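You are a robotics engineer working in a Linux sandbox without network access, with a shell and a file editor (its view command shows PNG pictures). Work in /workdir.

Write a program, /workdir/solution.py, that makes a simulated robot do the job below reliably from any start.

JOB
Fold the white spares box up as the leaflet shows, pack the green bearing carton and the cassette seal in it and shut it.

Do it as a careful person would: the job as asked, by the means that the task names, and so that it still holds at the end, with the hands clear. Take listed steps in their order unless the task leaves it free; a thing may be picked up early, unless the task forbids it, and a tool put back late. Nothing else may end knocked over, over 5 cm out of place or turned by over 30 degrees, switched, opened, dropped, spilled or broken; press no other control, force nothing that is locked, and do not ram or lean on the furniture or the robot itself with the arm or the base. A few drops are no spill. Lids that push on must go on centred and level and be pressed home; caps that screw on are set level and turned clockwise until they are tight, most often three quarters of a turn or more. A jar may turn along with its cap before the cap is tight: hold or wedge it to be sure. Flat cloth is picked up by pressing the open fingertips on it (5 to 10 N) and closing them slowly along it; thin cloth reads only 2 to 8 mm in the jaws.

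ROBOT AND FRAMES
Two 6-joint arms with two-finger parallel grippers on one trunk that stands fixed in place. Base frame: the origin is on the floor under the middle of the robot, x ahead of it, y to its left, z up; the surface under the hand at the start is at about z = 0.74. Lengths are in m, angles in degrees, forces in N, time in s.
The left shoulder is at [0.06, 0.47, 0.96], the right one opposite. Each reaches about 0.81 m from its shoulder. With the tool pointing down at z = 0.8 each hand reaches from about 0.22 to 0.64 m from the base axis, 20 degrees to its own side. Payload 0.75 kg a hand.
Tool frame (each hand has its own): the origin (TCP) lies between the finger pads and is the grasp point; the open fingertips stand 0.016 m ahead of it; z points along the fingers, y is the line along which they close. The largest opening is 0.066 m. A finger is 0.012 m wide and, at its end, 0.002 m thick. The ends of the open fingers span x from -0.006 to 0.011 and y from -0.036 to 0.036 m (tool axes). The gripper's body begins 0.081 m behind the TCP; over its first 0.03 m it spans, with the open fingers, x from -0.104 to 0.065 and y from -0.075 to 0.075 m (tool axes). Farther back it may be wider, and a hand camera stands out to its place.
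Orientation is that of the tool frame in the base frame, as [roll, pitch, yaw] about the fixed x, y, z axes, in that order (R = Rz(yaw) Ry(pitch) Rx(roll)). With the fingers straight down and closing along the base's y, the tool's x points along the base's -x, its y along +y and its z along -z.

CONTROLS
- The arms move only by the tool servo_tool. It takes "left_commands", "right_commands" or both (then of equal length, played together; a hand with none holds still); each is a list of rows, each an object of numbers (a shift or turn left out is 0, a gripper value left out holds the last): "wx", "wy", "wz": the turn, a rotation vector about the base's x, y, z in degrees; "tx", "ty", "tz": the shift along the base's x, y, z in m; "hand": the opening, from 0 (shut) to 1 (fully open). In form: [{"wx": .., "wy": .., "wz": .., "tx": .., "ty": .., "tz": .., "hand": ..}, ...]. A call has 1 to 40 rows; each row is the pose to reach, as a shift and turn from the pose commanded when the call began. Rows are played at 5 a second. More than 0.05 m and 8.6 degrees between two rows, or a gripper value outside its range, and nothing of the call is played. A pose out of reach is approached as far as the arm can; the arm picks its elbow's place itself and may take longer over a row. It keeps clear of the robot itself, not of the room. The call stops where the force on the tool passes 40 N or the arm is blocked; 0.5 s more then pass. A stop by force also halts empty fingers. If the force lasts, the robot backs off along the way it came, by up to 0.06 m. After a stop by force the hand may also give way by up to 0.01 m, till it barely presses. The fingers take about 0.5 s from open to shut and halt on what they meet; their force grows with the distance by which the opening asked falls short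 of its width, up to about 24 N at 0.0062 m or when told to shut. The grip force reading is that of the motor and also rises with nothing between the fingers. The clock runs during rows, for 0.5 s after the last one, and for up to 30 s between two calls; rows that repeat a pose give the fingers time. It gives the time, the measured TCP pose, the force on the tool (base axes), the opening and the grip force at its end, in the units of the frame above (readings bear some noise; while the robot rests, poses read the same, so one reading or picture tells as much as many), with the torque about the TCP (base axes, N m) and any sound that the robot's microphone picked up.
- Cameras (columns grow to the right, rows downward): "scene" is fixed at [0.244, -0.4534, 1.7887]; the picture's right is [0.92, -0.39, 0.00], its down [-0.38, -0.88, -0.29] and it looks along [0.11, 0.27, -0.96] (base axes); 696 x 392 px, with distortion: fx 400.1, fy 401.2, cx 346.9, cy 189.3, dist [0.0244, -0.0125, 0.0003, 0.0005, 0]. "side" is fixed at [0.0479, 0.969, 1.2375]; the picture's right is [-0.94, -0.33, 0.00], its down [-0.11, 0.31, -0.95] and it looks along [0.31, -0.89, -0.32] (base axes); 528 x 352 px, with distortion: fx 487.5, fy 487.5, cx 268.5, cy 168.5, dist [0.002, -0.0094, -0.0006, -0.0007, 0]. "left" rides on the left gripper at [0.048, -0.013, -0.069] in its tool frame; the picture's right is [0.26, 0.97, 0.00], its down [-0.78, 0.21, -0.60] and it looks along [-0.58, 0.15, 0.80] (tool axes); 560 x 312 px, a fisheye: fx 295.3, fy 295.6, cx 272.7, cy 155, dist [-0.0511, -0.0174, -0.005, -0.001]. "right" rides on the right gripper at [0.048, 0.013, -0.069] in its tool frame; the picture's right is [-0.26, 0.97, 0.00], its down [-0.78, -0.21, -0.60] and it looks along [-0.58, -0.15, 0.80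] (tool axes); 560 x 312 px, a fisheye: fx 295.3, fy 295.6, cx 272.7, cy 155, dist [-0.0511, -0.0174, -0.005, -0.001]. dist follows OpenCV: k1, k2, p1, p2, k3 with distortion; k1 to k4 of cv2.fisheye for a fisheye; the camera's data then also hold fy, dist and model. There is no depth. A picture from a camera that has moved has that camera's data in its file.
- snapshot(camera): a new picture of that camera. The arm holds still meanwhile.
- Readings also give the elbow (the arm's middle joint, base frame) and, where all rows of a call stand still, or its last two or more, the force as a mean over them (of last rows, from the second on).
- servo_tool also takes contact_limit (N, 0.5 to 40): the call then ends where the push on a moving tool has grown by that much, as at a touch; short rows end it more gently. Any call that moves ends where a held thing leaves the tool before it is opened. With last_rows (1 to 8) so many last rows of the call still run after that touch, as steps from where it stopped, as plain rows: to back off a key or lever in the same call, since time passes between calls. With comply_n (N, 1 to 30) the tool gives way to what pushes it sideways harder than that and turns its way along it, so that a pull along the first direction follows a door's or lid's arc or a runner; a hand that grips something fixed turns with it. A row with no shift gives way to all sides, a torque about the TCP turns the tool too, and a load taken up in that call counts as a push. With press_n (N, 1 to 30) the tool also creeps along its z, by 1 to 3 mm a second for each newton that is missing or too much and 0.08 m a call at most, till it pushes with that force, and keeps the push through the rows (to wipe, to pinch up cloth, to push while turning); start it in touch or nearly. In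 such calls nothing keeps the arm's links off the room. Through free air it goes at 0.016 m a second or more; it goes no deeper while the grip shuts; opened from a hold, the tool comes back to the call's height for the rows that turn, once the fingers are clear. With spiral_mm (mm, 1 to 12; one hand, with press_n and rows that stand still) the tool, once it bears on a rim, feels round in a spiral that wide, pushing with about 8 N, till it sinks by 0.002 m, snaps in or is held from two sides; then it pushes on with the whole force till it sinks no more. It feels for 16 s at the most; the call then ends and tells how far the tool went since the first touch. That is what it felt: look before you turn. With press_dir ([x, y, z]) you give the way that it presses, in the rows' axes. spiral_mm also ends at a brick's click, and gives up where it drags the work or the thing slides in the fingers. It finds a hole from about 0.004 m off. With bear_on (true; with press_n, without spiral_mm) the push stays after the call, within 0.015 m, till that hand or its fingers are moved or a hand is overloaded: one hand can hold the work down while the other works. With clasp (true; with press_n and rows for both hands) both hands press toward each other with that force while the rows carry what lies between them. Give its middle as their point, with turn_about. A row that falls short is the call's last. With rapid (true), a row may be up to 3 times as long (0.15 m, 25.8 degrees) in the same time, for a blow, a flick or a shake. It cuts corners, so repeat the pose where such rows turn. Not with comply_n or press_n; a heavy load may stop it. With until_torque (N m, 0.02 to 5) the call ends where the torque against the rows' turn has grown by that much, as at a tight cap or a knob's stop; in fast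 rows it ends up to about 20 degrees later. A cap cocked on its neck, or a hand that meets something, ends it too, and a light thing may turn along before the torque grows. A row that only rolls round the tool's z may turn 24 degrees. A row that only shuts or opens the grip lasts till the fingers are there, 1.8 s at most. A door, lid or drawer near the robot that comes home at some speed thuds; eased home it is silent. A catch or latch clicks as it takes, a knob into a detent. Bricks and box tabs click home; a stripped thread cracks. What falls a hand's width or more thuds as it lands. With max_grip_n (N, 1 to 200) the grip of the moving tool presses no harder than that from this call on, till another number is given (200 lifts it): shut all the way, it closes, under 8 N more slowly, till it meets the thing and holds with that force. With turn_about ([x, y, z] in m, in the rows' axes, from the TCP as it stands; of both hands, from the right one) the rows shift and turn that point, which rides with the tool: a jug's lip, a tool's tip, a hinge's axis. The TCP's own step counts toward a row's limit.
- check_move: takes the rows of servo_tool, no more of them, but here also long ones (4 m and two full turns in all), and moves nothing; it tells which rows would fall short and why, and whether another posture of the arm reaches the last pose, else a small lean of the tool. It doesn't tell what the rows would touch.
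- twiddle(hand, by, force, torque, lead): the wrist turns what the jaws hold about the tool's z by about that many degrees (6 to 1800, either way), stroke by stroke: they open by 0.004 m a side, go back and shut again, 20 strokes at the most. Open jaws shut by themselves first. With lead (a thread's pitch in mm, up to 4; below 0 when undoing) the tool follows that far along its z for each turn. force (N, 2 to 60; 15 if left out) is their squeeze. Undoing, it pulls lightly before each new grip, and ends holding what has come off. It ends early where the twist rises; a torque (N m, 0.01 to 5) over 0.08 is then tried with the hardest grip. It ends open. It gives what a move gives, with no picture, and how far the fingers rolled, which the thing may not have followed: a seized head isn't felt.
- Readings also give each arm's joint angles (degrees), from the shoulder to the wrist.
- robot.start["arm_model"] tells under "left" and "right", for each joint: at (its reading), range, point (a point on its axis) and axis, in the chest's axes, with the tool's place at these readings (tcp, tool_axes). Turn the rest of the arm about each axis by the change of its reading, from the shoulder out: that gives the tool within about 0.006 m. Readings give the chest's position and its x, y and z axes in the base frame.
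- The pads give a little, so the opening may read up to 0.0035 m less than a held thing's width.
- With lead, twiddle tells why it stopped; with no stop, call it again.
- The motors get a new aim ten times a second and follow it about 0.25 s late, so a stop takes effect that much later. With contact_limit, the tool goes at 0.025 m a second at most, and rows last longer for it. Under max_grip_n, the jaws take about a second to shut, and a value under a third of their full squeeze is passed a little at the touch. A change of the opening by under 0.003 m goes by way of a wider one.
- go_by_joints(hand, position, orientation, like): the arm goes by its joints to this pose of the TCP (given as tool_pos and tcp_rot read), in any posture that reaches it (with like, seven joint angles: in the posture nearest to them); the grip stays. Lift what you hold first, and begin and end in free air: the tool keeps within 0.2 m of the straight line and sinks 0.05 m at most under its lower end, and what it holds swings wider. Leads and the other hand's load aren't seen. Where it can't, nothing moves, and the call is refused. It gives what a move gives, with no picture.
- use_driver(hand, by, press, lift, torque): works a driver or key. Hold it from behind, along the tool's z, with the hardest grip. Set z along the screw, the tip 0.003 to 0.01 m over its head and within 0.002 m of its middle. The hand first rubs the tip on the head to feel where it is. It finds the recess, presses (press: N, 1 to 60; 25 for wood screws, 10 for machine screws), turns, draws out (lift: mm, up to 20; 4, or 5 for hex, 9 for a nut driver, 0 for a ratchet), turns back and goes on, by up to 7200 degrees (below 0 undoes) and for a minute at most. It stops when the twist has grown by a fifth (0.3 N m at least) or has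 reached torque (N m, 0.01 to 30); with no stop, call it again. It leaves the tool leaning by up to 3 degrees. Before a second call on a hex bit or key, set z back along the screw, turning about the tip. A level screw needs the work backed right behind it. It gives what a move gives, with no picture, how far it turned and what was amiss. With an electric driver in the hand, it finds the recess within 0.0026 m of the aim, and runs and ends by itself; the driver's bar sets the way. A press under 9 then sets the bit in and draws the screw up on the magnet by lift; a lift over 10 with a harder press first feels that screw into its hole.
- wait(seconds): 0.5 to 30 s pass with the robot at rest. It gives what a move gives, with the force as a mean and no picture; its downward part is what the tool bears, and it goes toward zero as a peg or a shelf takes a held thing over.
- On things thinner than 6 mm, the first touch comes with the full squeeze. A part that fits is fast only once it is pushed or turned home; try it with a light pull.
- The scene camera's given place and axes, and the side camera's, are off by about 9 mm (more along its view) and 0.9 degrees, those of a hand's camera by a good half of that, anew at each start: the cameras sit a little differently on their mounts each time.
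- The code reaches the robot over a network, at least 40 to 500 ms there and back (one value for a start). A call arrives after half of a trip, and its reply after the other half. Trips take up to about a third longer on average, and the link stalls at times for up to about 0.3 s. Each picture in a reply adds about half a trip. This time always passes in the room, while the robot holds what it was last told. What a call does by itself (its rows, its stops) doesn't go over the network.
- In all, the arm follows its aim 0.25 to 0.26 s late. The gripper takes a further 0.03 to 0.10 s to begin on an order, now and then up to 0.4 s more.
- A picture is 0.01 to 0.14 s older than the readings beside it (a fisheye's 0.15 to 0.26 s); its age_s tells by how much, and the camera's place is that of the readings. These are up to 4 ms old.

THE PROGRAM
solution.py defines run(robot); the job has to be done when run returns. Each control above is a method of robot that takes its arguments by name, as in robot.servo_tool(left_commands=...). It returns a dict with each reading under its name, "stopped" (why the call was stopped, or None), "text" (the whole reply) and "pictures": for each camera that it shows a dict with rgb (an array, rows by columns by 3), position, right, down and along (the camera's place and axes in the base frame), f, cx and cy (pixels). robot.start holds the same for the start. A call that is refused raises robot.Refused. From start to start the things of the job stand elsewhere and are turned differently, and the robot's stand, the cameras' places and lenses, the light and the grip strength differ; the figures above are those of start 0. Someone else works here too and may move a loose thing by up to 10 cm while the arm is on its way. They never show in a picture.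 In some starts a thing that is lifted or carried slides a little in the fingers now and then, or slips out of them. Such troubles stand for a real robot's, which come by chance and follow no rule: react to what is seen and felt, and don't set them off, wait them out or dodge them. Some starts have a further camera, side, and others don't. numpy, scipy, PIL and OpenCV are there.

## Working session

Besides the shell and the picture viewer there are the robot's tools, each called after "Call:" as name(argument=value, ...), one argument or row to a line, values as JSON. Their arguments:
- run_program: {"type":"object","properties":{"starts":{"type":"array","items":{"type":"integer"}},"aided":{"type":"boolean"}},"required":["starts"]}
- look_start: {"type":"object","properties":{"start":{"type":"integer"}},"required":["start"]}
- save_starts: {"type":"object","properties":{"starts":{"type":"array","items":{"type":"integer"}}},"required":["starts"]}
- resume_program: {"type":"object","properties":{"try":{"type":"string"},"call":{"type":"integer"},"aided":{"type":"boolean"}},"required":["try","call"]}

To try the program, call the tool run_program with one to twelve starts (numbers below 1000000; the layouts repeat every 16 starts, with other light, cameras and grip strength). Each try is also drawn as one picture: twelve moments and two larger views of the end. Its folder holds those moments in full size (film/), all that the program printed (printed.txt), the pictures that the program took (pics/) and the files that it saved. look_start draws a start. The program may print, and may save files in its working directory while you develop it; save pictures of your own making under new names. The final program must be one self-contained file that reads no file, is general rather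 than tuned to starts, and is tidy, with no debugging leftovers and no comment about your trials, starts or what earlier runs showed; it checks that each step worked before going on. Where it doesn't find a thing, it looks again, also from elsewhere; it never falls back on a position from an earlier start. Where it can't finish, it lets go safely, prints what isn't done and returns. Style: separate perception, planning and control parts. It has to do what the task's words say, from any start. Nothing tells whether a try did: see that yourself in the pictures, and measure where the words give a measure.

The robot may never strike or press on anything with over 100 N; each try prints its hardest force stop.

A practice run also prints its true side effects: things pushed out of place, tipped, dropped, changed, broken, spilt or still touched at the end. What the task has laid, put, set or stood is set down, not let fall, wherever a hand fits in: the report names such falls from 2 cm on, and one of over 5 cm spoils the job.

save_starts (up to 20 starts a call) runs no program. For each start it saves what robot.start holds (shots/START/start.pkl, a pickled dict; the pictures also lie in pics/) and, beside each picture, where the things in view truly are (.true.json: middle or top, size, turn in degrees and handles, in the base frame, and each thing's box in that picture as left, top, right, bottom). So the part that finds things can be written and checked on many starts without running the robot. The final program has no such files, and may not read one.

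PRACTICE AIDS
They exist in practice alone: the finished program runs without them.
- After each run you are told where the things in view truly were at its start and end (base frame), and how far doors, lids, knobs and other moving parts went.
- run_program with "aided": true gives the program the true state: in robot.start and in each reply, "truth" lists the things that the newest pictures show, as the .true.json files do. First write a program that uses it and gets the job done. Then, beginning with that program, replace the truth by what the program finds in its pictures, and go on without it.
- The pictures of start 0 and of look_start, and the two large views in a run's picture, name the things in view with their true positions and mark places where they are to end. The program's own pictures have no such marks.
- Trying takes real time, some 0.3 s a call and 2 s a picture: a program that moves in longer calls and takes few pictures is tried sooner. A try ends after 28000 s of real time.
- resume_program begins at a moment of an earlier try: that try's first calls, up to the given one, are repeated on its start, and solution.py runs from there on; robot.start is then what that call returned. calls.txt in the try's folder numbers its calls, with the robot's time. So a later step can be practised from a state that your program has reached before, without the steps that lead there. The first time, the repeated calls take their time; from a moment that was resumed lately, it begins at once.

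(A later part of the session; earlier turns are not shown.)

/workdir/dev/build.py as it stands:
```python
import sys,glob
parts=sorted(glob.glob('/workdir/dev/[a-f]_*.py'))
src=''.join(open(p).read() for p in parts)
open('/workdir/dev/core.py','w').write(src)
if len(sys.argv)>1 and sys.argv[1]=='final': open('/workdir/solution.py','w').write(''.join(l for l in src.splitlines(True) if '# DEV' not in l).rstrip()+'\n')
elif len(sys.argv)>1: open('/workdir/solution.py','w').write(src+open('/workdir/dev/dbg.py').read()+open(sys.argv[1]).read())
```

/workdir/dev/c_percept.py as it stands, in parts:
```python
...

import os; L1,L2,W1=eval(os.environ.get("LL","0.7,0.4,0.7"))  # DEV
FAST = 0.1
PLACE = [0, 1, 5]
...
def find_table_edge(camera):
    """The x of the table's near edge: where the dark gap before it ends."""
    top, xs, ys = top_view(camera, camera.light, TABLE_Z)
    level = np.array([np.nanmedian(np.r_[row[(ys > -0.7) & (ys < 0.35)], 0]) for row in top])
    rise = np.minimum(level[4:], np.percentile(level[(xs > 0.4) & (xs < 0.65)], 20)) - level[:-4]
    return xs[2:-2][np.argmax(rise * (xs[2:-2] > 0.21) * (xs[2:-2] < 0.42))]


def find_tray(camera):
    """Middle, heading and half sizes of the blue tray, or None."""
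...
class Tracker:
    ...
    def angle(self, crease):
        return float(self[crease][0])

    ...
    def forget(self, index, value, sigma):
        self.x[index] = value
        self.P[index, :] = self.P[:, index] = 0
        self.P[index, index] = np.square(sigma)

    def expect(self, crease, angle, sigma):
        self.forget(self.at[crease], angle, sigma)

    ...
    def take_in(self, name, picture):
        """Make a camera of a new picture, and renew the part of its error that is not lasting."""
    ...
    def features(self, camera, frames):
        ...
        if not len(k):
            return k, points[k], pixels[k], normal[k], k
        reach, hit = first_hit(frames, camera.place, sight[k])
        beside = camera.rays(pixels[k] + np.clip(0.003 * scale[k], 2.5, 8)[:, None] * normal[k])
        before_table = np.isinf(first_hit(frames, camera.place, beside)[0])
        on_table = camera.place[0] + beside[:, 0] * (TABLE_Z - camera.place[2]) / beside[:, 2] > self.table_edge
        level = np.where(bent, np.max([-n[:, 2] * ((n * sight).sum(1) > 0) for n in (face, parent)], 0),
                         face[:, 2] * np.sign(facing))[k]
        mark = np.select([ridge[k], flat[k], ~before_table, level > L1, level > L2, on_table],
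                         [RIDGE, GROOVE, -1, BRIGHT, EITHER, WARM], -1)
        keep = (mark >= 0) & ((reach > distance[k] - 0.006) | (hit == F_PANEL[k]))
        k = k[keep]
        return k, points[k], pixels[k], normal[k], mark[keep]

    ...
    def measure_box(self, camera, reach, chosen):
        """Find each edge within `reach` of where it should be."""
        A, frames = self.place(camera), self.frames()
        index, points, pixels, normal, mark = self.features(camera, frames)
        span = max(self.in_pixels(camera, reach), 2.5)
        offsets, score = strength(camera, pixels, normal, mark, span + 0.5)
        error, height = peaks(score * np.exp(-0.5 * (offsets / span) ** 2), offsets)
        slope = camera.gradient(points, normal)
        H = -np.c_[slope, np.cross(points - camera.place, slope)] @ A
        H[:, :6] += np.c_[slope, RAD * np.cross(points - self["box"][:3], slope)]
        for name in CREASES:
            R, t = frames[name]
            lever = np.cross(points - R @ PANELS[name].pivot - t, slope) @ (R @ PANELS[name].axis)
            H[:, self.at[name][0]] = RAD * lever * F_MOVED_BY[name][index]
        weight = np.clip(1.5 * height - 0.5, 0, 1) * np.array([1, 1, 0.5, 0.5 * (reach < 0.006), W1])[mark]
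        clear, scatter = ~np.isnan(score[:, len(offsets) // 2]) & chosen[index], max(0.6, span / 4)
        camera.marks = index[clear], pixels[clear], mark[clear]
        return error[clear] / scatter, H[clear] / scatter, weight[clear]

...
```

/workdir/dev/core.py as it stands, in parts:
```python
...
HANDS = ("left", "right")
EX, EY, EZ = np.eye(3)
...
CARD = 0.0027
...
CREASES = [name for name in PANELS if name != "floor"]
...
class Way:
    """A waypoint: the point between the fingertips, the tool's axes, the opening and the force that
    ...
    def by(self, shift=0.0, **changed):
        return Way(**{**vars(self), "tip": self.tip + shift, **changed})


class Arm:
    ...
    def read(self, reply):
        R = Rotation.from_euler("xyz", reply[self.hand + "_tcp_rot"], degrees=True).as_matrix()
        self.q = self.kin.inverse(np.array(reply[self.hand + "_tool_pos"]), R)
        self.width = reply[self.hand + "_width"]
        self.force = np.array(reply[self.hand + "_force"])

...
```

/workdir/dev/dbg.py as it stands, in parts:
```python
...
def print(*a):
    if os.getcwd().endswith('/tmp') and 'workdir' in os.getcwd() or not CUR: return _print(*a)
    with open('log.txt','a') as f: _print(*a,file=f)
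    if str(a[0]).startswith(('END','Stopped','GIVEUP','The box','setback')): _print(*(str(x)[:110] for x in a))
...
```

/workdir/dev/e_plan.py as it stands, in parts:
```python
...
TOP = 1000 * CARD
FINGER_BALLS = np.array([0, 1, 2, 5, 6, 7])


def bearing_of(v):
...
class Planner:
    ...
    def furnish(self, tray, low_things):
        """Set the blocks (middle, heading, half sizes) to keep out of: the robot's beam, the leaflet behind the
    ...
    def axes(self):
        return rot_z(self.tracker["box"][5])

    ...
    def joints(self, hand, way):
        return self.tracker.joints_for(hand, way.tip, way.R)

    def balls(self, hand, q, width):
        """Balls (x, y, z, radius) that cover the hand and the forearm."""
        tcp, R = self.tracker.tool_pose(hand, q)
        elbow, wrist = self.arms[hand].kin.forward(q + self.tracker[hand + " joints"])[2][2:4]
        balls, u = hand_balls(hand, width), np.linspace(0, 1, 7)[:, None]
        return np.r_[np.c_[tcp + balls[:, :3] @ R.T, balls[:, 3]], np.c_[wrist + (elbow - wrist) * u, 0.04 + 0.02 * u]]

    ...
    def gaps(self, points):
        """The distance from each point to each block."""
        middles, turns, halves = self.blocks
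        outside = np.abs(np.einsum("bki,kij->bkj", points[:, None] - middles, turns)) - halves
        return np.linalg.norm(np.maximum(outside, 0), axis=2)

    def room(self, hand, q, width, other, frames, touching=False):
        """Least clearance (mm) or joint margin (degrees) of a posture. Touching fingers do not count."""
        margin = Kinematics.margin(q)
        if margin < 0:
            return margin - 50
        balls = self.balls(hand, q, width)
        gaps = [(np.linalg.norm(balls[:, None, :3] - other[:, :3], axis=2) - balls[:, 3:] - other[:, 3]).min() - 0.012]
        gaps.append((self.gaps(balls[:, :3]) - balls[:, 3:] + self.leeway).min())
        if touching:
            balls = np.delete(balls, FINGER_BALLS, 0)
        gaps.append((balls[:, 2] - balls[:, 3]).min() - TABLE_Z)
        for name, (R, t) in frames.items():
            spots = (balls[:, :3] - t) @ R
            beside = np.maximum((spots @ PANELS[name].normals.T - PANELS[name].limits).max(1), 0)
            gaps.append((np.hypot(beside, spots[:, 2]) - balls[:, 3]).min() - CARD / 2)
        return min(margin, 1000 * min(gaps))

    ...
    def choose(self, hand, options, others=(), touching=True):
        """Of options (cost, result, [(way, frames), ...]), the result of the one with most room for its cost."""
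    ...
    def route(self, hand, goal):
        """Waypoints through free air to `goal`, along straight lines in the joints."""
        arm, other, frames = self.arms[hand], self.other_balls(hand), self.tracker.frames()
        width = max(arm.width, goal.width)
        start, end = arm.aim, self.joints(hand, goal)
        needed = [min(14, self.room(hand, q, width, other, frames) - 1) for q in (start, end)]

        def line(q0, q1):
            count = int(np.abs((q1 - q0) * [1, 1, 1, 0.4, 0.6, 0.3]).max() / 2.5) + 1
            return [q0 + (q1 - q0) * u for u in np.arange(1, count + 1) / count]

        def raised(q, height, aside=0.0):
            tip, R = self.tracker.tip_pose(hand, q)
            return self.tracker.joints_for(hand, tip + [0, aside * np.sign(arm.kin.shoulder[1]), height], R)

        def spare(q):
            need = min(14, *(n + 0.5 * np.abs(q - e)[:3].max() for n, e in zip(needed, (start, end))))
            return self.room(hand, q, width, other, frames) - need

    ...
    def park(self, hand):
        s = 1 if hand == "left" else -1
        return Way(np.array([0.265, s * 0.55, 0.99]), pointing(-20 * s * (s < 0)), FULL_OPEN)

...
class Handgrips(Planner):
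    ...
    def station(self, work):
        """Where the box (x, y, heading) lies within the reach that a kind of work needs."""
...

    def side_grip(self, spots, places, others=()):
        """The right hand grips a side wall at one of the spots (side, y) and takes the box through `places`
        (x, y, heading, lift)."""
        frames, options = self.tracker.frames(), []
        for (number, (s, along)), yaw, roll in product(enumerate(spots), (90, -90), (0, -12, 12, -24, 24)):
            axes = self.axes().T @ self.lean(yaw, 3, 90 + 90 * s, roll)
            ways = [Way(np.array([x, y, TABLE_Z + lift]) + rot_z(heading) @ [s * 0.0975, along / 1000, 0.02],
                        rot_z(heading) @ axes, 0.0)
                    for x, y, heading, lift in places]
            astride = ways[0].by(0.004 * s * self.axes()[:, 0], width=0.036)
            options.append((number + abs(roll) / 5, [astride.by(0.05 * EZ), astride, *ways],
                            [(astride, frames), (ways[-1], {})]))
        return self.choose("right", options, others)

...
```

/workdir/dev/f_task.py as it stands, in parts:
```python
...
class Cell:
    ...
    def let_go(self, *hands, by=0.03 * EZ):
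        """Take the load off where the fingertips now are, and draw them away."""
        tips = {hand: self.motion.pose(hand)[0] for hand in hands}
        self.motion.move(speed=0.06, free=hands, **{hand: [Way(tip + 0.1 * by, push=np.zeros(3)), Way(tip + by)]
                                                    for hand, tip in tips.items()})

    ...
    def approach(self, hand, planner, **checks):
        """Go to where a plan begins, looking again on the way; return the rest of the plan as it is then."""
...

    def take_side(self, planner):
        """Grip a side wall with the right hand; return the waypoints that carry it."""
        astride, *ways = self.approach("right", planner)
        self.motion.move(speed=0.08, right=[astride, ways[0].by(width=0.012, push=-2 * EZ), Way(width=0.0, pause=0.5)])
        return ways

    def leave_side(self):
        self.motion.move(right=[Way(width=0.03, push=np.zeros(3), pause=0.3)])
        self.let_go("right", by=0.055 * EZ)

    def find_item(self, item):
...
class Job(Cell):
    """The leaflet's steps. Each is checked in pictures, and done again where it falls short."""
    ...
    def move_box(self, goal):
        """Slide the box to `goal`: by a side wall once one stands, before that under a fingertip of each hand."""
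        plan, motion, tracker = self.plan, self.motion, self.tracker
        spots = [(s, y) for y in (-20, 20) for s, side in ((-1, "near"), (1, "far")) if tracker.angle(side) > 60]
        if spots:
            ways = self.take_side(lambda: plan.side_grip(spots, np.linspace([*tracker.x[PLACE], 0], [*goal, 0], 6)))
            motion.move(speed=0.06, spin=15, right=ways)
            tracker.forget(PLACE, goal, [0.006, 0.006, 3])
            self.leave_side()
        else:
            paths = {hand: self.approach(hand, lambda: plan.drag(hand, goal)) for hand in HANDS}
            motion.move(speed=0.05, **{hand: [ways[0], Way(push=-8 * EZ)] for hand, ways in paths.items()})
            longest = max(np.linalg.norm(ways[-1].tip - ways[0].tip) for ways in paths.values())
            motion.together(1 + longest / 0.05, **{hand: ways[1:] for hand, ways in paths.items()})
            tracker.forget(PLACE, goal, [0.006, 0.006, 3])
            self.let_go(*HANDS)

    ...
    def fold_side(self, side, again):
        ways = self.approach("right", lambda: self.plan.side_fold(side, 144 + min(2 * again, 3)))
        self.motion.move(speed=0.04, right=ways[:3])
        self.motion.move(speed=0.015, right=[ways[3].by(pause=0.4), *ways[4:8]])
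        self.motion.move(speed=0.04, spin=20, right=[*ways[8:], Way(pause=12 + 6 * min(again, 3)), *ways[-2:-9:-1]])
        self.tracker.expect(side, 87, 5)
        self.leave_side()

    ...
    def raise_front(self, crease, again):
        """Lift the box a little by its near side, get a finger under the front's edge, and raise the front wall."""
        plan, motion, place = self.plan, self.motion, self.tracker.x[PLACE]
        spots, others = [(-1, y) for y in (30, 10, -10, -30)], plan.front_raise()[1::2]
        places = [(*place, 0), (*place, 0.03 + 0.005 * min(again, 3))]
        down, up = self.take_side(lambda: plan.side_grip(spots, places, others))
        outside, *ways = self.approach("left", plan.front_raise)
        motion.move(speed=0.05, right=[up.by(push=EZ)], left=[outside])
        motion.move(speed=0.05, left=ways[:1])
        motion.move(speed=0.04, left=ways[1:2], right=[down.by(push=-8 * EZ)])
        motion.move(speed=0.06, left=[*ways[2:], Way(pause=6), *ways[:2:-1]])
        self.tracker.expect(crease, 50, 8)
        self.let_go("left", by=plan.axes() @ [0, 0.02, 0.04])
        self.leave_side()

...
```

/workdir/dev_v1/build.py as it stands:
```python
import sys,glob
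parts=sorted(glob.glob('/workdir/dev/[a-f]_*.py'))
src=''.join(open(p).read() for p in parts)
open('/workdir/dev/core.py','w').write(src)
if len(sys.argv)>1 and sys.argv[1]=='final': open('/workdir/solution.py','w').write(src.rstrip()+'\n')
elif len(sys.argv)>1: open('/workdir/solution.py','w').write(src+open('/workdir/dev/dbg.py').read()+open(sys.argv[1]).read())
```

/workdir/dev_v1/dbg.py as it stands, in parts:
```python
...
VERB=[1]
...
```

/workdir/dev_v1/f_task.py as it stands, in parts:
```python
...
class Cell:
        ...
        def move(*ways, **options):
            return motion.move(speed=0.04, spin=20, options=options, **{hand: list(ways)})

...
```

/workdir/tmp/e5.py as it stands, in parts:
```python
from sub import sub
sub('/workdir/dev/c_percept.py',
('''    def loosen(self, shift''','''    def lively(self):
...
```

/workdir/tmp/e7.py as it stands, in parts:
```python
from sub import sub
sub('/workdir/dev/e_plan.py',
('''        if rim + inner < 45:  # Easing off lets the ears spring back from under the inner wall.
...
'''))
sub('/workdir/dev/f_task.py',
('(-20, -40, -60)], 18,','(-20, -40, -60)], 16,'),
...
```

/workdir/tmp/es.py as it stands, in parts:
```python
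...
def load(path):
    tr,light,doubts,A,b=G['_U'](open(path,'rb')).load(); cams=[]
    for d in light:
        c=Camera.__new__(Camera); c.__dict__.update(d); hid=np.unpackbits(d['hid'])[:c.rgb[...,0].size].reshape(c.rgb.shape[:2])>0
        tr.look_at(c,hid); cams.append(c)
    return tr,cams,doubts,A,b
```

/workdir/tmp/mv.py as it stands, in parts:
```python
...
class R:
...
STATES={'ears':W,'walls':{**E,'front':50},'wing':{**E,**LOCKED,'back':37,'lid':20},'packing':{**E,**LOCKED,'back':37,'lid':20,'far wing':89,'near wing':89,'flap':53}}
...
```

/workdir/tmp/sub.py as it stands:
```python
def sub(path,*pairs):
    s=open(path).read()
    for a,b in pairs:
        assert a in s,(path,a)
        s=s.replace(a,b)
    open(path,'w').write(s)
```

```bash
cd /workdir/tmp; python - <<'E'
from sub import sub
sub('/workdir/dev/c_percept.py',
('import os; L1,L2,W1=eval(os.environ.get("LL","0.7,0.4,0.7"))  # DEV\n',''),
('level > L1, level > L2','level > 0.7, level > 0.4'),
('0.5 * (reach < 0.006), W1]','0.5 * (reach < 0.006), 0.7]'))
sub('/workdir/dev/e_plan.py',
('''FINGER_BALLS = np.array([0, 1, 2, 5, 6, 7])
''','''FINGER_BALLS = np.array([0, 1, 2, 5, 6, 7])
LID_PANELS = ("lid", "flap", "far wing", "near wing")
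'''),
('''    def room(self, hand, q, width, other, frames, touching=False):
        """Least clearance (mm) or joint margin (degrees) of a posture. Touching fingers do not count."""
''','''    def room(self, hand, q, width, other, frames, touching=False, unsure=()):
        """Least clearance (mm) or joint margin (degrees) of a posture. Touching fingers do not count, and the
        clearance from the panels in `unsure` counts for less."""
'''),
('''            gaps.append((np.hypot(beside, spots[:, 2]) - balls[:, 3]).min() - CARD / 2)
''','''            gap = (np.hypot(beside, spots[:, 2]) - balls[:, 3]).min() - CARD / 2
            gaps.append(min(gap, 0.4 * gap) if name in unsure else gap)
'''),
('''        needed = [min(14, self.room(hand, q, width, other, frames) - 1) for q in (start, end)]

''','''        unsure = LID_PANELS if self.tracker.angle("back") + self.tracker.angle("lid") > 6 else ()
        needed = [min(14, self.room(hand, q, width, other, frames, unsure=unsure) - 1) for q in (start, end)]

'''),
('''            return self.room(hand, q, width, other, frames) - need''','''            return self.room(hand, q, width, other, frames, unsure=unsure) - need'''),
('''    def side_grip(self, spots, places, others=()):
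        """The right hand grips a side wall at one of the spots (side, y) and takes the box through `places`
''','''    def side_grip(self, hand, spots, places, others=()):
        """The jaws grip a side wall at one of the spots (side, y) and take the box through `places`
'''),
('''                            [(astride, frames), (ways[-1], {})]))
        return self.choose("right", options, others)''','''                            [(astride, frames), (ways[-1], {})]))
        return self.choose(hand, options, others)'''))
sub('/workdir/dev/f_task.py',
('''    def take_side(self, planner):
        """Grip a side wall with the right hand; return the waypoints that carry it."""
        astride, *ways = self.approach("right", planner)
        self.motion.move(speed=0.08, right=[astride, ways[0].by(width=0.012, push=-2 * EZ), Way(width=0.0, pause=0.5)])
        return ways

    def leave_side(self):
        self.motion.move(right=[Way(width=0.03, push=np.zeros(3), pause=0.3)])
        self.let_go("right", by=0.055 * EZ)
''','''    def take_side(self, hand, planner):
        """Grip a side wall; return the waypoints that carry it."""
        astride, *ways = self.approach(hand, planner)
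        grip = [ways[0].by(width=0.012, push=-2 * EZ), Way(width=0.0, pause=0.5)]
        self.motion.move(speed=0.08, **{hand: [astride, *grip]})
        return ways

    def leave_side(self, hand):
        self.motion.move(**{hand: [Way(width=0.03, push=np.zeros(3), pause=0.3)]})
        self.let_go(hand, by=0.055 * EZ)
'''),
('''            ways = self.take_side(lambda: plan.side_grip(spots, np.linspace([*tracker.x[PLACE], 0], [*goal, 0], 6)))
            motion.move(speed=0.06, spin=15, right=ways)
            tracker.forget(PLACE, goal, [0.006, 0.006, 3])
            self.leave_side()
''','''            hand = "left" if tracker["box"][1] > 0.04 else "right"
            if hand == "left":  # It only brings the box within the right hand's reach.
                goal = np.array([goal[0], -0.02, tracker["box"][5]])
            ways = self.take_side(hand, lambda: plan.side_grip(
                hand, spots, np.linspace([*tracker.x[PLACE], 0], [*goal, 0], 6)))
            motion.move(speed=0.06, spin=15, **{hand: ways})
            tracker.forget(PLACE, goal, [0.006, 0.006, 3])
            self.leave_side(hand)
'''),
('''        self.tracker.expect(side, 87, 5)
        self.leave_side()''','''        self.tracker.expect(side, 87, 5)
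        self.leave_side("right")'''),
('''self.take_side(lambda: plan.side_grip(spots, places, others))''','''self.take_side("right", lambda: plan.side_grip("right", spots, places, others))'''),
('''        self.let_go("left", by=plan.axes() @ [0, 0.02, 0.04])
        self.leave_side()''','''        self.let_go("left", by=plan.axes() @ [0, 0.02, 0.04])
        self.leave_side("right")'''))
E
grep -n "leave_side\|take_side\|side_grip" ../dev/[a-f]_*.py ../dev/dbg.py
cat > mv2.py <<'E'
exec(open('mv.py').read().split('for n in')[0]); VERB[0]=0
for n in map(int,sys.argv[1:]):
    r=R(); r.start=pickle.load(open(f'/workdir/shots/{n}/start.pkl','rb')); c=Job(r); tr=c.tracker
    cam=tr.take_in('scene',r.start['pictures']['scene']); tr.table_edge=find_table_edge(cam); c.tray=find_tray(cam); c.furnish()
    for h in HANDS:
        a=c.arms[h]; a.q=c.plan.joints(h,c.plan.park(h)); a.aim=a.q.copy()
    print('layout',n,round(tr.table_edge,3))
    st='packing'; ang=STATES[st]
    for k in CREASES: tr.expect(k,ang.get(k,0),1)
    goal=c.plan.station(st); spots=[(s_,y) for y in (-20,20) for s_ in (-1,1)]
    for x in (.3,.37,.45):
      out=[]
      for y in (-.02,.02,.05,.1,.15,.22):
        s=''
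        for hand in HANDS:
          for yaw in (-30,0,20,50):
            tr.x[PLACE]=x,y,yaw; g=goal if hand=='right' else np.array([goal[0],-.02,yaw])
            try: c.plan.side_grip(hand,spots,np.linspace([*tr.x[PLACE],0],[*g,0],6)); s+='.'
            except Setback: s+='X'
          s+='|'
        out.append(f'{y}:{s}')
      print('  ',x,*out)
E
cd /workdir; python dev/build.py; cd tmp; OMP_NUM_THREADS=1 timeout 500 python mv2.py 0 7 | grep -v side_grip; python -c "
from es import *; print(HANDS)"
```

```text
../dev/e_plan.py:266:    def side_grip(self, hand, spots, places, others=()):
../dev/f_task.py:172:    def take_side(self, hand, planner):
../dev/f_task.py:179:    def leave_side(self, hand):
../dev/f_task.py:297:            ways = self.take_side(hand, lambda: plan.side_grip(
../dev/f_task.py:301:            self.leave_side(hand)
../dev/f_task.py:332:        self.leave_side("right")
../dev/f_task.py:349:        down, up = self.take_side("right", lambda: plan.side_grip("right", spots, places, others))
../dev/f_task.py:357:        self.leave_side("right")
layout 0 0.236
          option 20 [-22.   1.] worst q [ -70.   46.   86.    3.   46. -132.] tip [-102.   20.   20.] block0:-22(b14) near:6(b3)
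          option 21 [-22.  13.] worst q [ -65.   42.   93.  -14.   36. -115.] tip [-102.   20.   20.] block0:-22(b19) near:6(b3)
          option 20 [-22.   1.] worst q [ -68.   41.   96.    3.   41. -130.] tip [-102.   20.   20.] block0:-22(b14) near:6(b3)
          option 21 [-22.  13.] worst q [ -63.   38.  102.  -16.   32. -110.] tip [-102.   20.   20.] block0:-22(b19) near:6(b3)
          option 20 [-22.   1.] worst q [ -66.   37.  103.    3.   38. -129.] tip [-102.   20.   20.] block0:-22(b14) near:6(b3)
          option 21 [-22.  13.] worst q [ -60.   35.  108.  -18.   29. -105.] tip [-102.   20.   20.] block0:-22(b19) near:6(b3)
          option 4 [-23.   4.] worst q [ 66.  44.  93.  33.  27. -72.] tip [-102.  -20.   20.] block0:-23(b9) near:4(b3)
          option 9 [-23.   4.] worst q [ 66.  44.  93.  33.  27. 108.] tip [-102.  -20.   20.] block0:-23(b4) near wing:-19(b23)
          option 20 [-22.   1.] worst q [ -63.   32.  113.    3.   33. -125.] tip [-102.   20.   20.] block0:-22(b14) near:6(b3)
          option 21 [-22.  13.] worst q [-56.  30. 118. -22.  26. -97.] tip [-102.   20.   20.] block0:-22(b19) near:6(b3)
          option 13 [-23.  20.] worst q [ 53.  74.  33.  20.  57. -47.] tip [101. -20.  20.] flap:-23(b29) joints:3(b0)
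          option 18 [-23.  20.] worst q [ 53.  74.  33.  20.  57. 133.] tip [101. -20.  20.] flap:-23(b29) far wing:-19(b23)
          option 4 [-23.   4.] worst q [ 68.  51.  80.  26.  31. -62.] tip [-102.  -20.   20.] block0:-23(b9) near:4(b3)
          option 9 [-23.   4.] worst q [ 68.  51.  80.  26.  31. 118.] tip [-102.  -20.   20.] block0:-23(b4) near wing:-19(b23)
          option 20 [-22.   1.] worst q [ -58.   27.  123.    3.   28. -121.] tip [-102.   20.   20.] block0:-22(b14) near:6(b3)
          option 21 [-22.  13.] worst q [-50.  25. 127. -27.  23. -86.] tip [-102.   20.   20.] block0:-22(b19) near:6(b3)
          option 2 [-26.  -4.] worst q [ 77.  69.  40.  -0.  59. -12.] tip [-102.  -20.   20.] block0:-26(b9) near:6(b3)
          option 4 [-26.   4.] worst q [ 76.  61.  59.   5.  36. -16.] tip [-102.  -20.   20.] block0:-26(b9) near:4(b3)
          option 4 [-23.   4.] worst q [ 70.  58.  65.  21.  38. -53.] tip [-102.  -20.   20.] block0:-23(b9) near:4(b3)
          option 9 [-23.   4.] worst q [ 70.  58.  65.  21.  38. 127.] tip [-102.  -20.   20.] block0:-23(b4) near wing:-19(b23)
          option 20 [-22.   1.] worst q [ -49.   20.  135.    3.   22. -112.] tip [-102.   20.   20.] block0:-22(b14) block5:5(b23)
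          option 21 [-22.  13.] worst q [-38.  20. 137. -33.  21. -68.] tip [-102.   20.   20.] block0:-22(b19) block5:-19(b23)
          option 15 [-7. 11.] worst q [-28.  36. 104.  -5.  40.  15.] tip [102. -20.  20.] block4:-7(b9) far:6(b3)
          option 17 [-16.  11.] worst q [-27.  32. 114. -14.  24.  26.] tip [102. -20.  20.] block4:-16(b9) block5:-9(b19)
          option 0 [-68. -12.] worst q [80. 89.  0. -3. 92. 20.] tip [-102.  -20.   20.] flap:-40(b28) near wing:-27(b9)
          option 1 [-68. -19.] worst q [ 79.  89.   0.   1. 103.  18.] tip [-102.  -20.   20.] flap:-44(b28) block0:-26(b9)
          option 4 [-53.   4.] worst q [ 78.  80.  21.   2.  55. -13.] tip [-102.  -20.   20.] block0:-26(b9) joints:-3(b0)
          option 9 [-53.   4.] worst q [ 78.  80.  21.   2.  55. 167.] tip [-102.  -20.   20.] block0:-26(b23) near wing:-19(b23)
          option 9 [-23.   4.] worst q [ 73.  72.  36.  15.  51. 136.] tip [-102.  -20.   20.] block0:-23(b4) near wing:-19(b23)
          option 4 [-23.   4.] worst q [ 73.  72.  36.  15.  51. -44.] tip [-102.  -20.   20.] block0:-23(b9) near:4(b3)
          option 4 [-50.   4.] worst q [ 65.  77.  26.  24.  69. -82.] tip [-102.  -20.   20.] joints:-0(b0) near:4(b3)
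          option 9 [-50.   4.] worst q [65. 77. 26. 24. 69. 98.] tip [-102.  -20.   20.] near wing:-19(b23) lid:-9(b23)
   0.3 -0.02:X...|....| 0.02:X...|....| 0.05:X...|..X.| 0.1:X...|.XX.| 0.15:X...|.XX.| 0.22:X..X|XXXX|
          option 13 [-18.  20.] worst q [ 53.  77.  27.   7.  53. -11.] tip [102. -20.  20.] flap:-18(b29) far wing:-4(b28)
          option 18 [-51.  20.] worst q [ 53.  77.  27.   7.  53. 169.] tip [102. -20.  20.] far wing:-19(b23) flap:-18(b29)
          option 0 [-68. -12.] worst q [74. 89.  0. -3. 92. 14.] tip [-102.  -20.   20.] flap:-27(b27) block0:-22(b14)
          option 1 [-68. -19.] worst q [ 74.  89.   0.  -0. 103.  13.] tip [-102.  -20.   20.] flap:-25(b27) block0:-22(b14)
          option 0 [-68. -12.] worst q [ 74.  89.   0.  -3.  90. -16.] tip [-102.  -20.   20.] block0:-22(b14) joints:-18(b0)
          option 1 [-68. -19.] worst q [ 75.  89.   0.  -6. 102. -16.] tip [-102.  -20.   20.] block0:-22(b14) joints:-18(b0)
          option 4 [-56.   4.] worst q [ 66.  83.  15.  16.  63. -48.] tip [-102.  -20.   20.] joints:-6(b0) near:4(b3)
          option 9 [-56.   4.] worst q [ 66.  83.  15.  16.  63. 132.] tip [-102.  -20.   20.] near wing:-19(b23) lid:-9(b23)
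          option 0 [-68. -12.] worst q [ 67.  89.   0.  -1.  89. -73.] tip [-102.  -20.   20.] joints:-18(b0) near:-2(b3)
          option 1 [-68. -19.] worst q [ 71.  89.   0. -12.  92. -70.] tip [-102.  -20.   20.] joints:-18(b0) block0:-12(b23)
   0.37 -0.02:....|....| 0.02:....|....| 0.05:....|....| 0.1:....|....| 0.15:....|X...| 0.22:....|XXXX|
          option 0 [  5. -22.] worst q [ -71.   62.   54.    3.   63. -162.] tip [-203.  -20.   20.] block0:-22(b14) joints:6(b0)
          option 1 [  6. -22.] worst q [ -69.   54.   70.   -2.   44. -158.] tip [-203.  -20.   20.] block0:-22(b14) joints:10(b0)
          option 0 [  6. -22.] worst q [ -71.   62.   54.    3.   63. -162.] tip [-203.  -60.   20.] block0:-22(b14) joints:6(b0)
          option 1 [  6. -22.] worst q [ -69.   54.   70.   -2.   44. -158.] tip [-203.  -60.   20.] block0:-22(b14) joints:10(b0)
          option 0 [  6. -22.] worst q [ -71.   62.   54.    3.   63. -162.] tip [-203.  -90.   20.] block0:-22(b14) joints:6(b0)
          option 1 [  6. -22.] worst q [ -69.   54.   70.   -2.   44. -158.] tip [-203.  -90.   20.] block0:-22(b14) joints:10(b0)
          option 4 [-15.   4.] worst q [66. 75. 31. -7. 51. 10.] tip [-102.  -20.   20.] flap:-15(b29) near wing:-1(b28)
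          option 9 [-52.   4.] worst q [  66.   75.   31.   -7.   51. -170.] tip [-102.  -20.   20.] near wing:-19(b23) flap:-15(b29)
          option 0 [-68. -12.] worst q [67. 89.  0. -3. 92.  7.] tip [-102.  -20.   20.] flap:-37(b28) joints:-18(b0)
          option 1 [-68. -19.] worst q [ 66.  89.   0.  -2. 103.   6.] tip [-102.  -20.   20.] flap:-40(b28) lid:-23(b3)
          option 0 [-68. -12.] worst q [ 57.  89.   0.  -0.  88. -83.] tip [-102.  -20.   20.] joints:-18(b0) near:-2(b3)
          option 1 [-68. -19.] worst q [ 61.  89.   0. -12.  90. -79.] tip [-102.  -20.   20.] joints:-18(b0) near:-6(b3)
          option 0 [-68. -12.] worst q [69. 89.  0. -3. 92.  9.] tip [-102.  -20.   20.] flap:-35(b27) near wing:-28(b21)
          option 1 [-68. -19.] worst q [ 68.  89.   0.  -1. 103.   8.] tip [-102.  -20.   20.] flap:-37(b27) lid:-26(b20)
          option 0 [-68. -12.] worst q [ 68.  89.   0.  -3.  90. -23.] tip [-101.  -20.   20.] joints:-18(b0) near wing:-12(b15)
          option 1 [-68. -19.] worst q [ 69.  89.   0.  -7. 101. -22.] tip [-101.  -20.   20.] joints:-18(b0) near wing:-8(b15)
          option 0 [-68. -12.] worst q [ 65.  89.   0.  -2.  89. -45.] tip [-102.  -20.   20.] joints:-18(b0) block6:10(b0)
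          option 1 [-68. -19.] worst q [ 68.  89.   0. -10.  98. -43.] tip [-102.  -20.   20.] joints:-18(b0) block6:20(b0)
          option 0 [-68. -12.] worst q [ 61.  89.   0.  -1.  88. -79.] tip [-102.  -20.   20.] joints:-18(b0) block6:9(b5)
          option 1 [-68. -19.] worst q [ 64.  89.   0. -12.  91. -76.] tip [-102.  -20.   20.] joints:-18(b0) block6:11(b0)
   0.45 -0.02:.X..|....| 0.02:.X..|....| 0.05:.X..|....| 0.1:....|X...| 0.15:....|X..X| 0.22:....|XXXX|
layout 7 0.26
          option 20 [-22.   1.] worst q [ -70.   46.   86.    3.   46. -132.] tip [-102.   20.   20.] block0:-22(b14) near:6(b3)
          option 21 [-22.  13.] worst q [ -65.   42.   93.  -14.   36. -115.] tip [-102.   20.   20.] block0:-22(b19) near:6(b3)
          option 20 [-22.   1.] worst q [ -68.   41.   96.    3.   41. -130.] tip [-102.   20.   20.] block0:-22(b14) near:6(b3)
          option 21 [-22.  13.] worst q [ -63.   38.  102.  -16.   32. -110.] tip [-102.   20.   20.] block0:-22(b19) near:6(b3)
          option 20 [-22.   1.] worst q [ -66.   37.  103.    3.   38. -129.] tip [-102.   20.   20.] block0:-22(b14) near:6(b3)
          option 21 [-22.  13.] worst q [ -60.   35.  109.  -18.   29. -105.] tip [-102.   20.   20.] block0:-22(b19) near:6(b3)
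          option 4 [-23.   4.] worst q [ 66.  44.  93.  33.  27. -71.] tip [-102.  -20.   20.] block0:-23(b9) near:4(b3)
          option 9 [-23.   4.] worst q [ 66.  44.  93.  33.  27. 109.] tip [-102.  -20.   20.] block0:-23(b4) near wing:-19(b23)
          option 20 [-22.   1.] worst q [ -63.   32.  113.    3.   33. -125.] tip [-102.   20.   20.] block0:-22(b14) near:6(b3)
          option 21 [-22.  13.] worst q [-56.  30. 118. -22.  26. -97.] tip [-102.   20.   20.] block0:-22(b19) near:6(b3)
          option 13 [-23.  20.] worst q [ 53.  74.  33.  20.  57. -47.] tip [101. -20.  20.] flap:-23(b29) joints:3(b0)
          option 18 [-23.  20.] worst q [ 53.  74.  33.  20.  57. 133.] tip [101. -20.  20.] flap:-23(b29) far wing:-19(b23)
          option 4 [-23.   4.] worst q [ 68.  51.  80.  26.  31. -62.] tip [-102.  -20.   20.] block0:-23(b9) near:4(b3)
          option 9 [-23.   4.] worst q [ 68.  51.  80.  26.  31. 118.] tip [-102.  -20.   20.] block0:-23(b4) near wing:-19(b23)
          option 20 [-22.   1.] worst q [ -58.   27.  123.    3.   28. -121.] tip [-102.   20.   20.] block0:-22(b14) near:6(b3)
          option 21 [-22.  13.] worst q [-50.  25. 127. -27.  23. -86.] tip [-102.   20.   20.] block0:-22(b19) near:6(b3)
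          option 2 [-26.  -4.] worst q [ 77.  69.  40.  -0.  59. -12.] tip [-102.  -20.   20.] block0:-26(b9) near:6(b3)
          option 4 [-26.   4.] worst q [ 76.  61.  59.   5.  36. -16.] tip [-102.  -20.   20.] block0:-26(b9) near:4(b3)
          option 4 [-23.   4.] worst q [ 70.  58.  65.  21.  38. -53.] tip [-102.  -20.   20.] block0:-23(b9) near:4(b3)
          option 9 [-23.   4.] worst q [ 70.  58.  65.  21.  38. 127.] tip [-102.  -20.   20.] block0:-23(b4) near wing:-19(b23)
          option 20 [-22.   1.] worst q [ -49.   20.  135.    3.   22. -112.] tip [-102.   20.   20.] block0:-22(b14) block5:5(b23)
          option 21 [-22.  13.] worst q [-38.  20. 137. -33.  21. -68.] tip [-102.   20.   20.] block0:-22(b19) block5:-19(b23)
          option 0 [-68. -12.] worst q [80. 89.  0. -3. 92. 20.] tip [-102.  -20.   20.] flap:-40(b28) near wing:-27(b9)
          option 1 [-68. -19.] worst q [ 79.  89.   0.   1. 103.  18.] tip [-102.  -20.   20.] flap:-44(b28) block0:-26(b9)
          option 4 [-53.   4.] worst q [ 78.  80.  21.   2.  55. -13.] tip [-102.  -20.   20.] block0:-26(b9) joints:-3(b0)
          option 9 [-53.   4.] worst q [ 78.  80.  21.   2.  55. 167.] tip [-102.  -20.   20.] block0:-26(b23) near wing:-19(b23)
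          option 4 [-23.   4.] worst q [ 73.  72.  36.  15.  51. -44.] tip [-102.  -20.   20.] block0:-23(b9) near:4(b3)
          option 9 [-23.   4.] worst q [ 73.  72.  36.  15.  51. 136.] tip [-102.  -20.   20.] block0:-23(b4) near wing:-19(b23)
          option 4 [-50.   4.] worst q [ 65.  77.  26.  24.  69. -82.] tip [-102.  -20.   20.] joints:-0(b0) near:4(b3)
          option 9 [-50.   4.] worst q [65. 77. 26. 24. 69. 98.] tip [-102.  -20.   20.] near wing:-19(b23) lid:-9(b23)
   0.3 -0.02:X...|....| 0.02:X...|....| 0.05:X...|..X.| 0.1:X...|.XX.| 0.15:X...|.XX.| 0.22:X...|XXXX|
          option 13 [-18.  20.] worst q [ 53.  77.  27.   7.  53. -11.] tip [102. -20.  20.] flap:-18(b29) far wing:-4(b28)
          option 18 [-51.  20.] worst q [ 53.  77.  27.   7.  53. 169.] tip [102. -20.  20.] far wing:-19(b23) flap:-18(b29)
          option 0 [-68. -12.] worst q [75. 89.  0. -3. 92. 14.] tip [-102.  -20.   20.] flap:-27(b27) block0:-22(b14)
          option 1 [-68. -19.] worst q [ 74.  89.   0.  -0. 103.  13.] tip [-102.  -20.   20.] flap:-25(b27) block0:-22(b14)
          option 0 [-68. -12.] worst q [ 74.  89.   0.  -3.  90. -16.] tip [-102.  -20.   20.] block0:-22(b14) joints:-18(b0)
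          option 1 [-68. -19.] worst q [ 75.  89.   0.  -6. 102. -16.] tip [-102.  -20.   20.] block0:-22(b14) joints:-18(b0)
          option 4 [-56.   4.] worst q [ 66.  83.  15.  16.  63. -48.] tip [-102.  -20.   20.] joints:-6(b0) near:4(b3)
          option 9 [-56.   4.] worst q [ 66.  83.  15.  16.  63. 132.] tip [-102.  -20.   20.] near wing:-19(b23) lid:-9(b23)
          option 0 [-68. -12.] worst q [ 67.  89.   0.  -1.  89. -73.] tip [-102.  -20.   20.] joints:-18(b0) near:-2(b3)
          option 1 [-68. -19.] worst q [ 71.  89.   0. -12.  92. -70.] tip [-102.  -20.   20.] joints:-18(b0) block0:-12(b23)
   0.37 -0.02:....|....| 0.02:....|....| 0.05:....|....| 0.1:....|....| 0.15:....|X...| 0.22:....|XXXX|
          option 0 [  5. -22.] worst q [ -71.   62.   54.    3.   63. -162.] tip [-203.  -20.   20.] block0:-22(b14) joints:6(b0)
          option 1 [  6. -22.] worst q [ -69.   54.   70.   -2.   44. -158.] tip [-203.  -20.   20.] block0:-22(b14) joints:10(b0)
          option 0 [  6. -22.] worst q [ -71.   62.   54.    3.   63. -162.] tip [-203.  -60.   20.] block0:-22(b14) joints:6(b0)
          option 1 [  6. -22.] worst q [ -69.   54.   70.   -2.   44. -158.] tip [-203.  -60.   20.] block0:-22(b14) joints:10(b0)
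          option 0 [  6. -22.] worst q [ -71.   62.   54.    3.   63. -162.] tip [-203.  -90.   20.] block0:-22(b14) joints:6(b0)
          option 1 [  6. -22.] worst q [ -69.   54.   70.   -2.   44. -158.] tip [-203.  -90.   20.] block0:-22(b14) joints:10(b0)
          option 4 [-15.   4.] worst q [66. 75. 31. -7. 51. 10.] tip [-102.  -20.   20.] flap:-15(b29) near wing:-1(b28)
          option 9 [-52.   4.] worst q [  66.   75.   31.   -7.   51. -170.] tip [-102.  -20.   20.] near wing:-19(b23) flap:-15(b29)
          option 0 [-68. -12.] worst q [67. 89.  0. -3. 92.  7.] tip [-102.  -20.   20.] flap:-37(b28) joints:-18(b0)
          option 1 [-68. -19.] worst q [ 66.  89.   0.  -2. 103.   6.] tip [-102.  -20.   20.] flap:-40(b28) lid:-23(b3)
          option 0 [-68. -12.] worst q [ 57.  89.   0.  -0.  88. -83.] tip [-102.  -20.   20.] joints:-18(b0) near:-2(b3)
          option 1 [-68. -19.] worst q [ 62.  89.   0. -12.  90. -79.] tip [-102.  -20.   20.] joints:-18(b0) near:-6(b3)
          option 0 [-68. -12.] worst q [69. 89.  0. -3. 92.  9.] tip [-102.  -20.   20.] flap:-35(b27) near wing:-28(b21)
          option 1 [-68. -19.] worst q [ 68.  89.   0.  -1. 103.   8.] tip [-102.  -20.   20.] flap:-37(b27) lid:-26(b20)
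          option 0 [-68. -12.] worst q [ 68.  89.   0.  -3.  90. -22.] tip [-101.  -20.   20.] joints:-18(b0) near wing:-12(b15)
          option 1 [-68. -19.] worst q [ 69.  89.   0.  -7. 101. -22.] tip [-101.  -20.   20.] joints:-18(b0) near wing:-9(b15)
          option 0 [-68. -12.] worst q [ 65.  89.   0.  -2.  89. -45.] tip [-102.  -20.   20.] joints:-18(b0) near back ear:19(b3)
          option 1 [-68. -19.] worst q [ 68.  89.   0. -10.  98. -43.] tip [-102.  -20.   20.] joints:-18(b0) block0:25(b32)
          option 0 [-68. -12.] worst q [ 61.  89.   0.  -1.  88. -79.] tip [-102.  -20.   20.] joints:-18(b0) near:27(b3)
          option 1 [-68. -19.] worst q [ 64.  89.   0. -12.  91. -76.] tip [-102.  -20.   20.] joints:-18(b0) block0:25(b32)
   0.45 -0.02:.X..|....| 0.02:.X..|....| 0.05:.X..|....| 0.1:....|X...| 0.15:....|X..X| 0.22:....|XXXX|
('left', 'right')
```

```bash
cd /workdir; sed -i 's/tracker\["box"\]\[1\] > 0.04 else/tracker["box"][1] > 0.09 else/' dev/f_task.py; python dev/build.py; (OMP_NUM_THREADS=1 ROOM=0 python dev/fake.py 0 1 2 3 4 5 6 7 > tmp/fk1.txt 2>&1 &) ; OMP_NUM_THREADS=1 ROOM=0 python dev/fake.py 8 9 10 11 12 13 14 15 > tmp/fk2.txt 2>&1; sleep 20; cat tmp/fk1.txt tmp/fk2.txt | cut -c1-150 | head -70
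```

```text
layout 0 edge 0.236
   rows 5368 sim s 1073.6 cpu 37
layout 1 edge 0.244
   rows 5381 sim s 1076.2 cpu 36
layout 2 edge 0.232
   rows 5413 sim s 1082.6 cpu 43
layout 3 edge 0.248
   rows 5368 sim s 1073.6 cpu 38
layout 4 edge 0.268
        packing left room -5 tilt 29 to -15 br -15 tip [304. 352.   9.] [ 28. -14.   8.] block4:-5(b9) joints:7(b0) (0.2s)
   rows 5380 sim s 1076.0 cpu 36
layout 5 edge 0.26
   rows 5429 sim s 1085.8 cpu 28
layout 6 edge 0.232
   rows 5379 sim s 1075.8 cpu 28
layout 7 edge 0.26
   rows 5386 sim s 1077.2 cpu 28
layout 8 edge 0.296
   rows 5377 sim s 1075.4 cpu 38
layout 9 edge 0.276
   rows 5377 sim s 1075.4 cpu 37
layout 10 edge 0.236
   rows 5382 sim s 1076.4 cpu 45
layout 11 edge 0.268
   rows 5358 sim s 1071.6 cpu 39
layout 12 edge 0.288
   rows 5427 sim s 1085.4 cpu 32
layout 13 edge 0.336
   rows 5311 sim s 1062.2 cpu 27
layout 14 edge 0.236
   rows 5358 sim s 1071.6 cpu 28
layout 15 edge 0.284
   rows 5393 sim s 1078.6 cpu 28
```

```bash
cd /workdir; python dev/build.py final; grep -n "DEV\|os\.\|open(" solution.py | head; awk 'length>120' solution.py | wc -l; python -m pyflakes solution.py 2>&1 | head; python -c "import ast;ast.parse(open('solution.py').read())"; cp solution.py tmp/final_068.py; diff tmp/final_067.py solution.py | grep -c '^[<>]'
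```

```text
0
python3.13: No module named pyflakes
81
```

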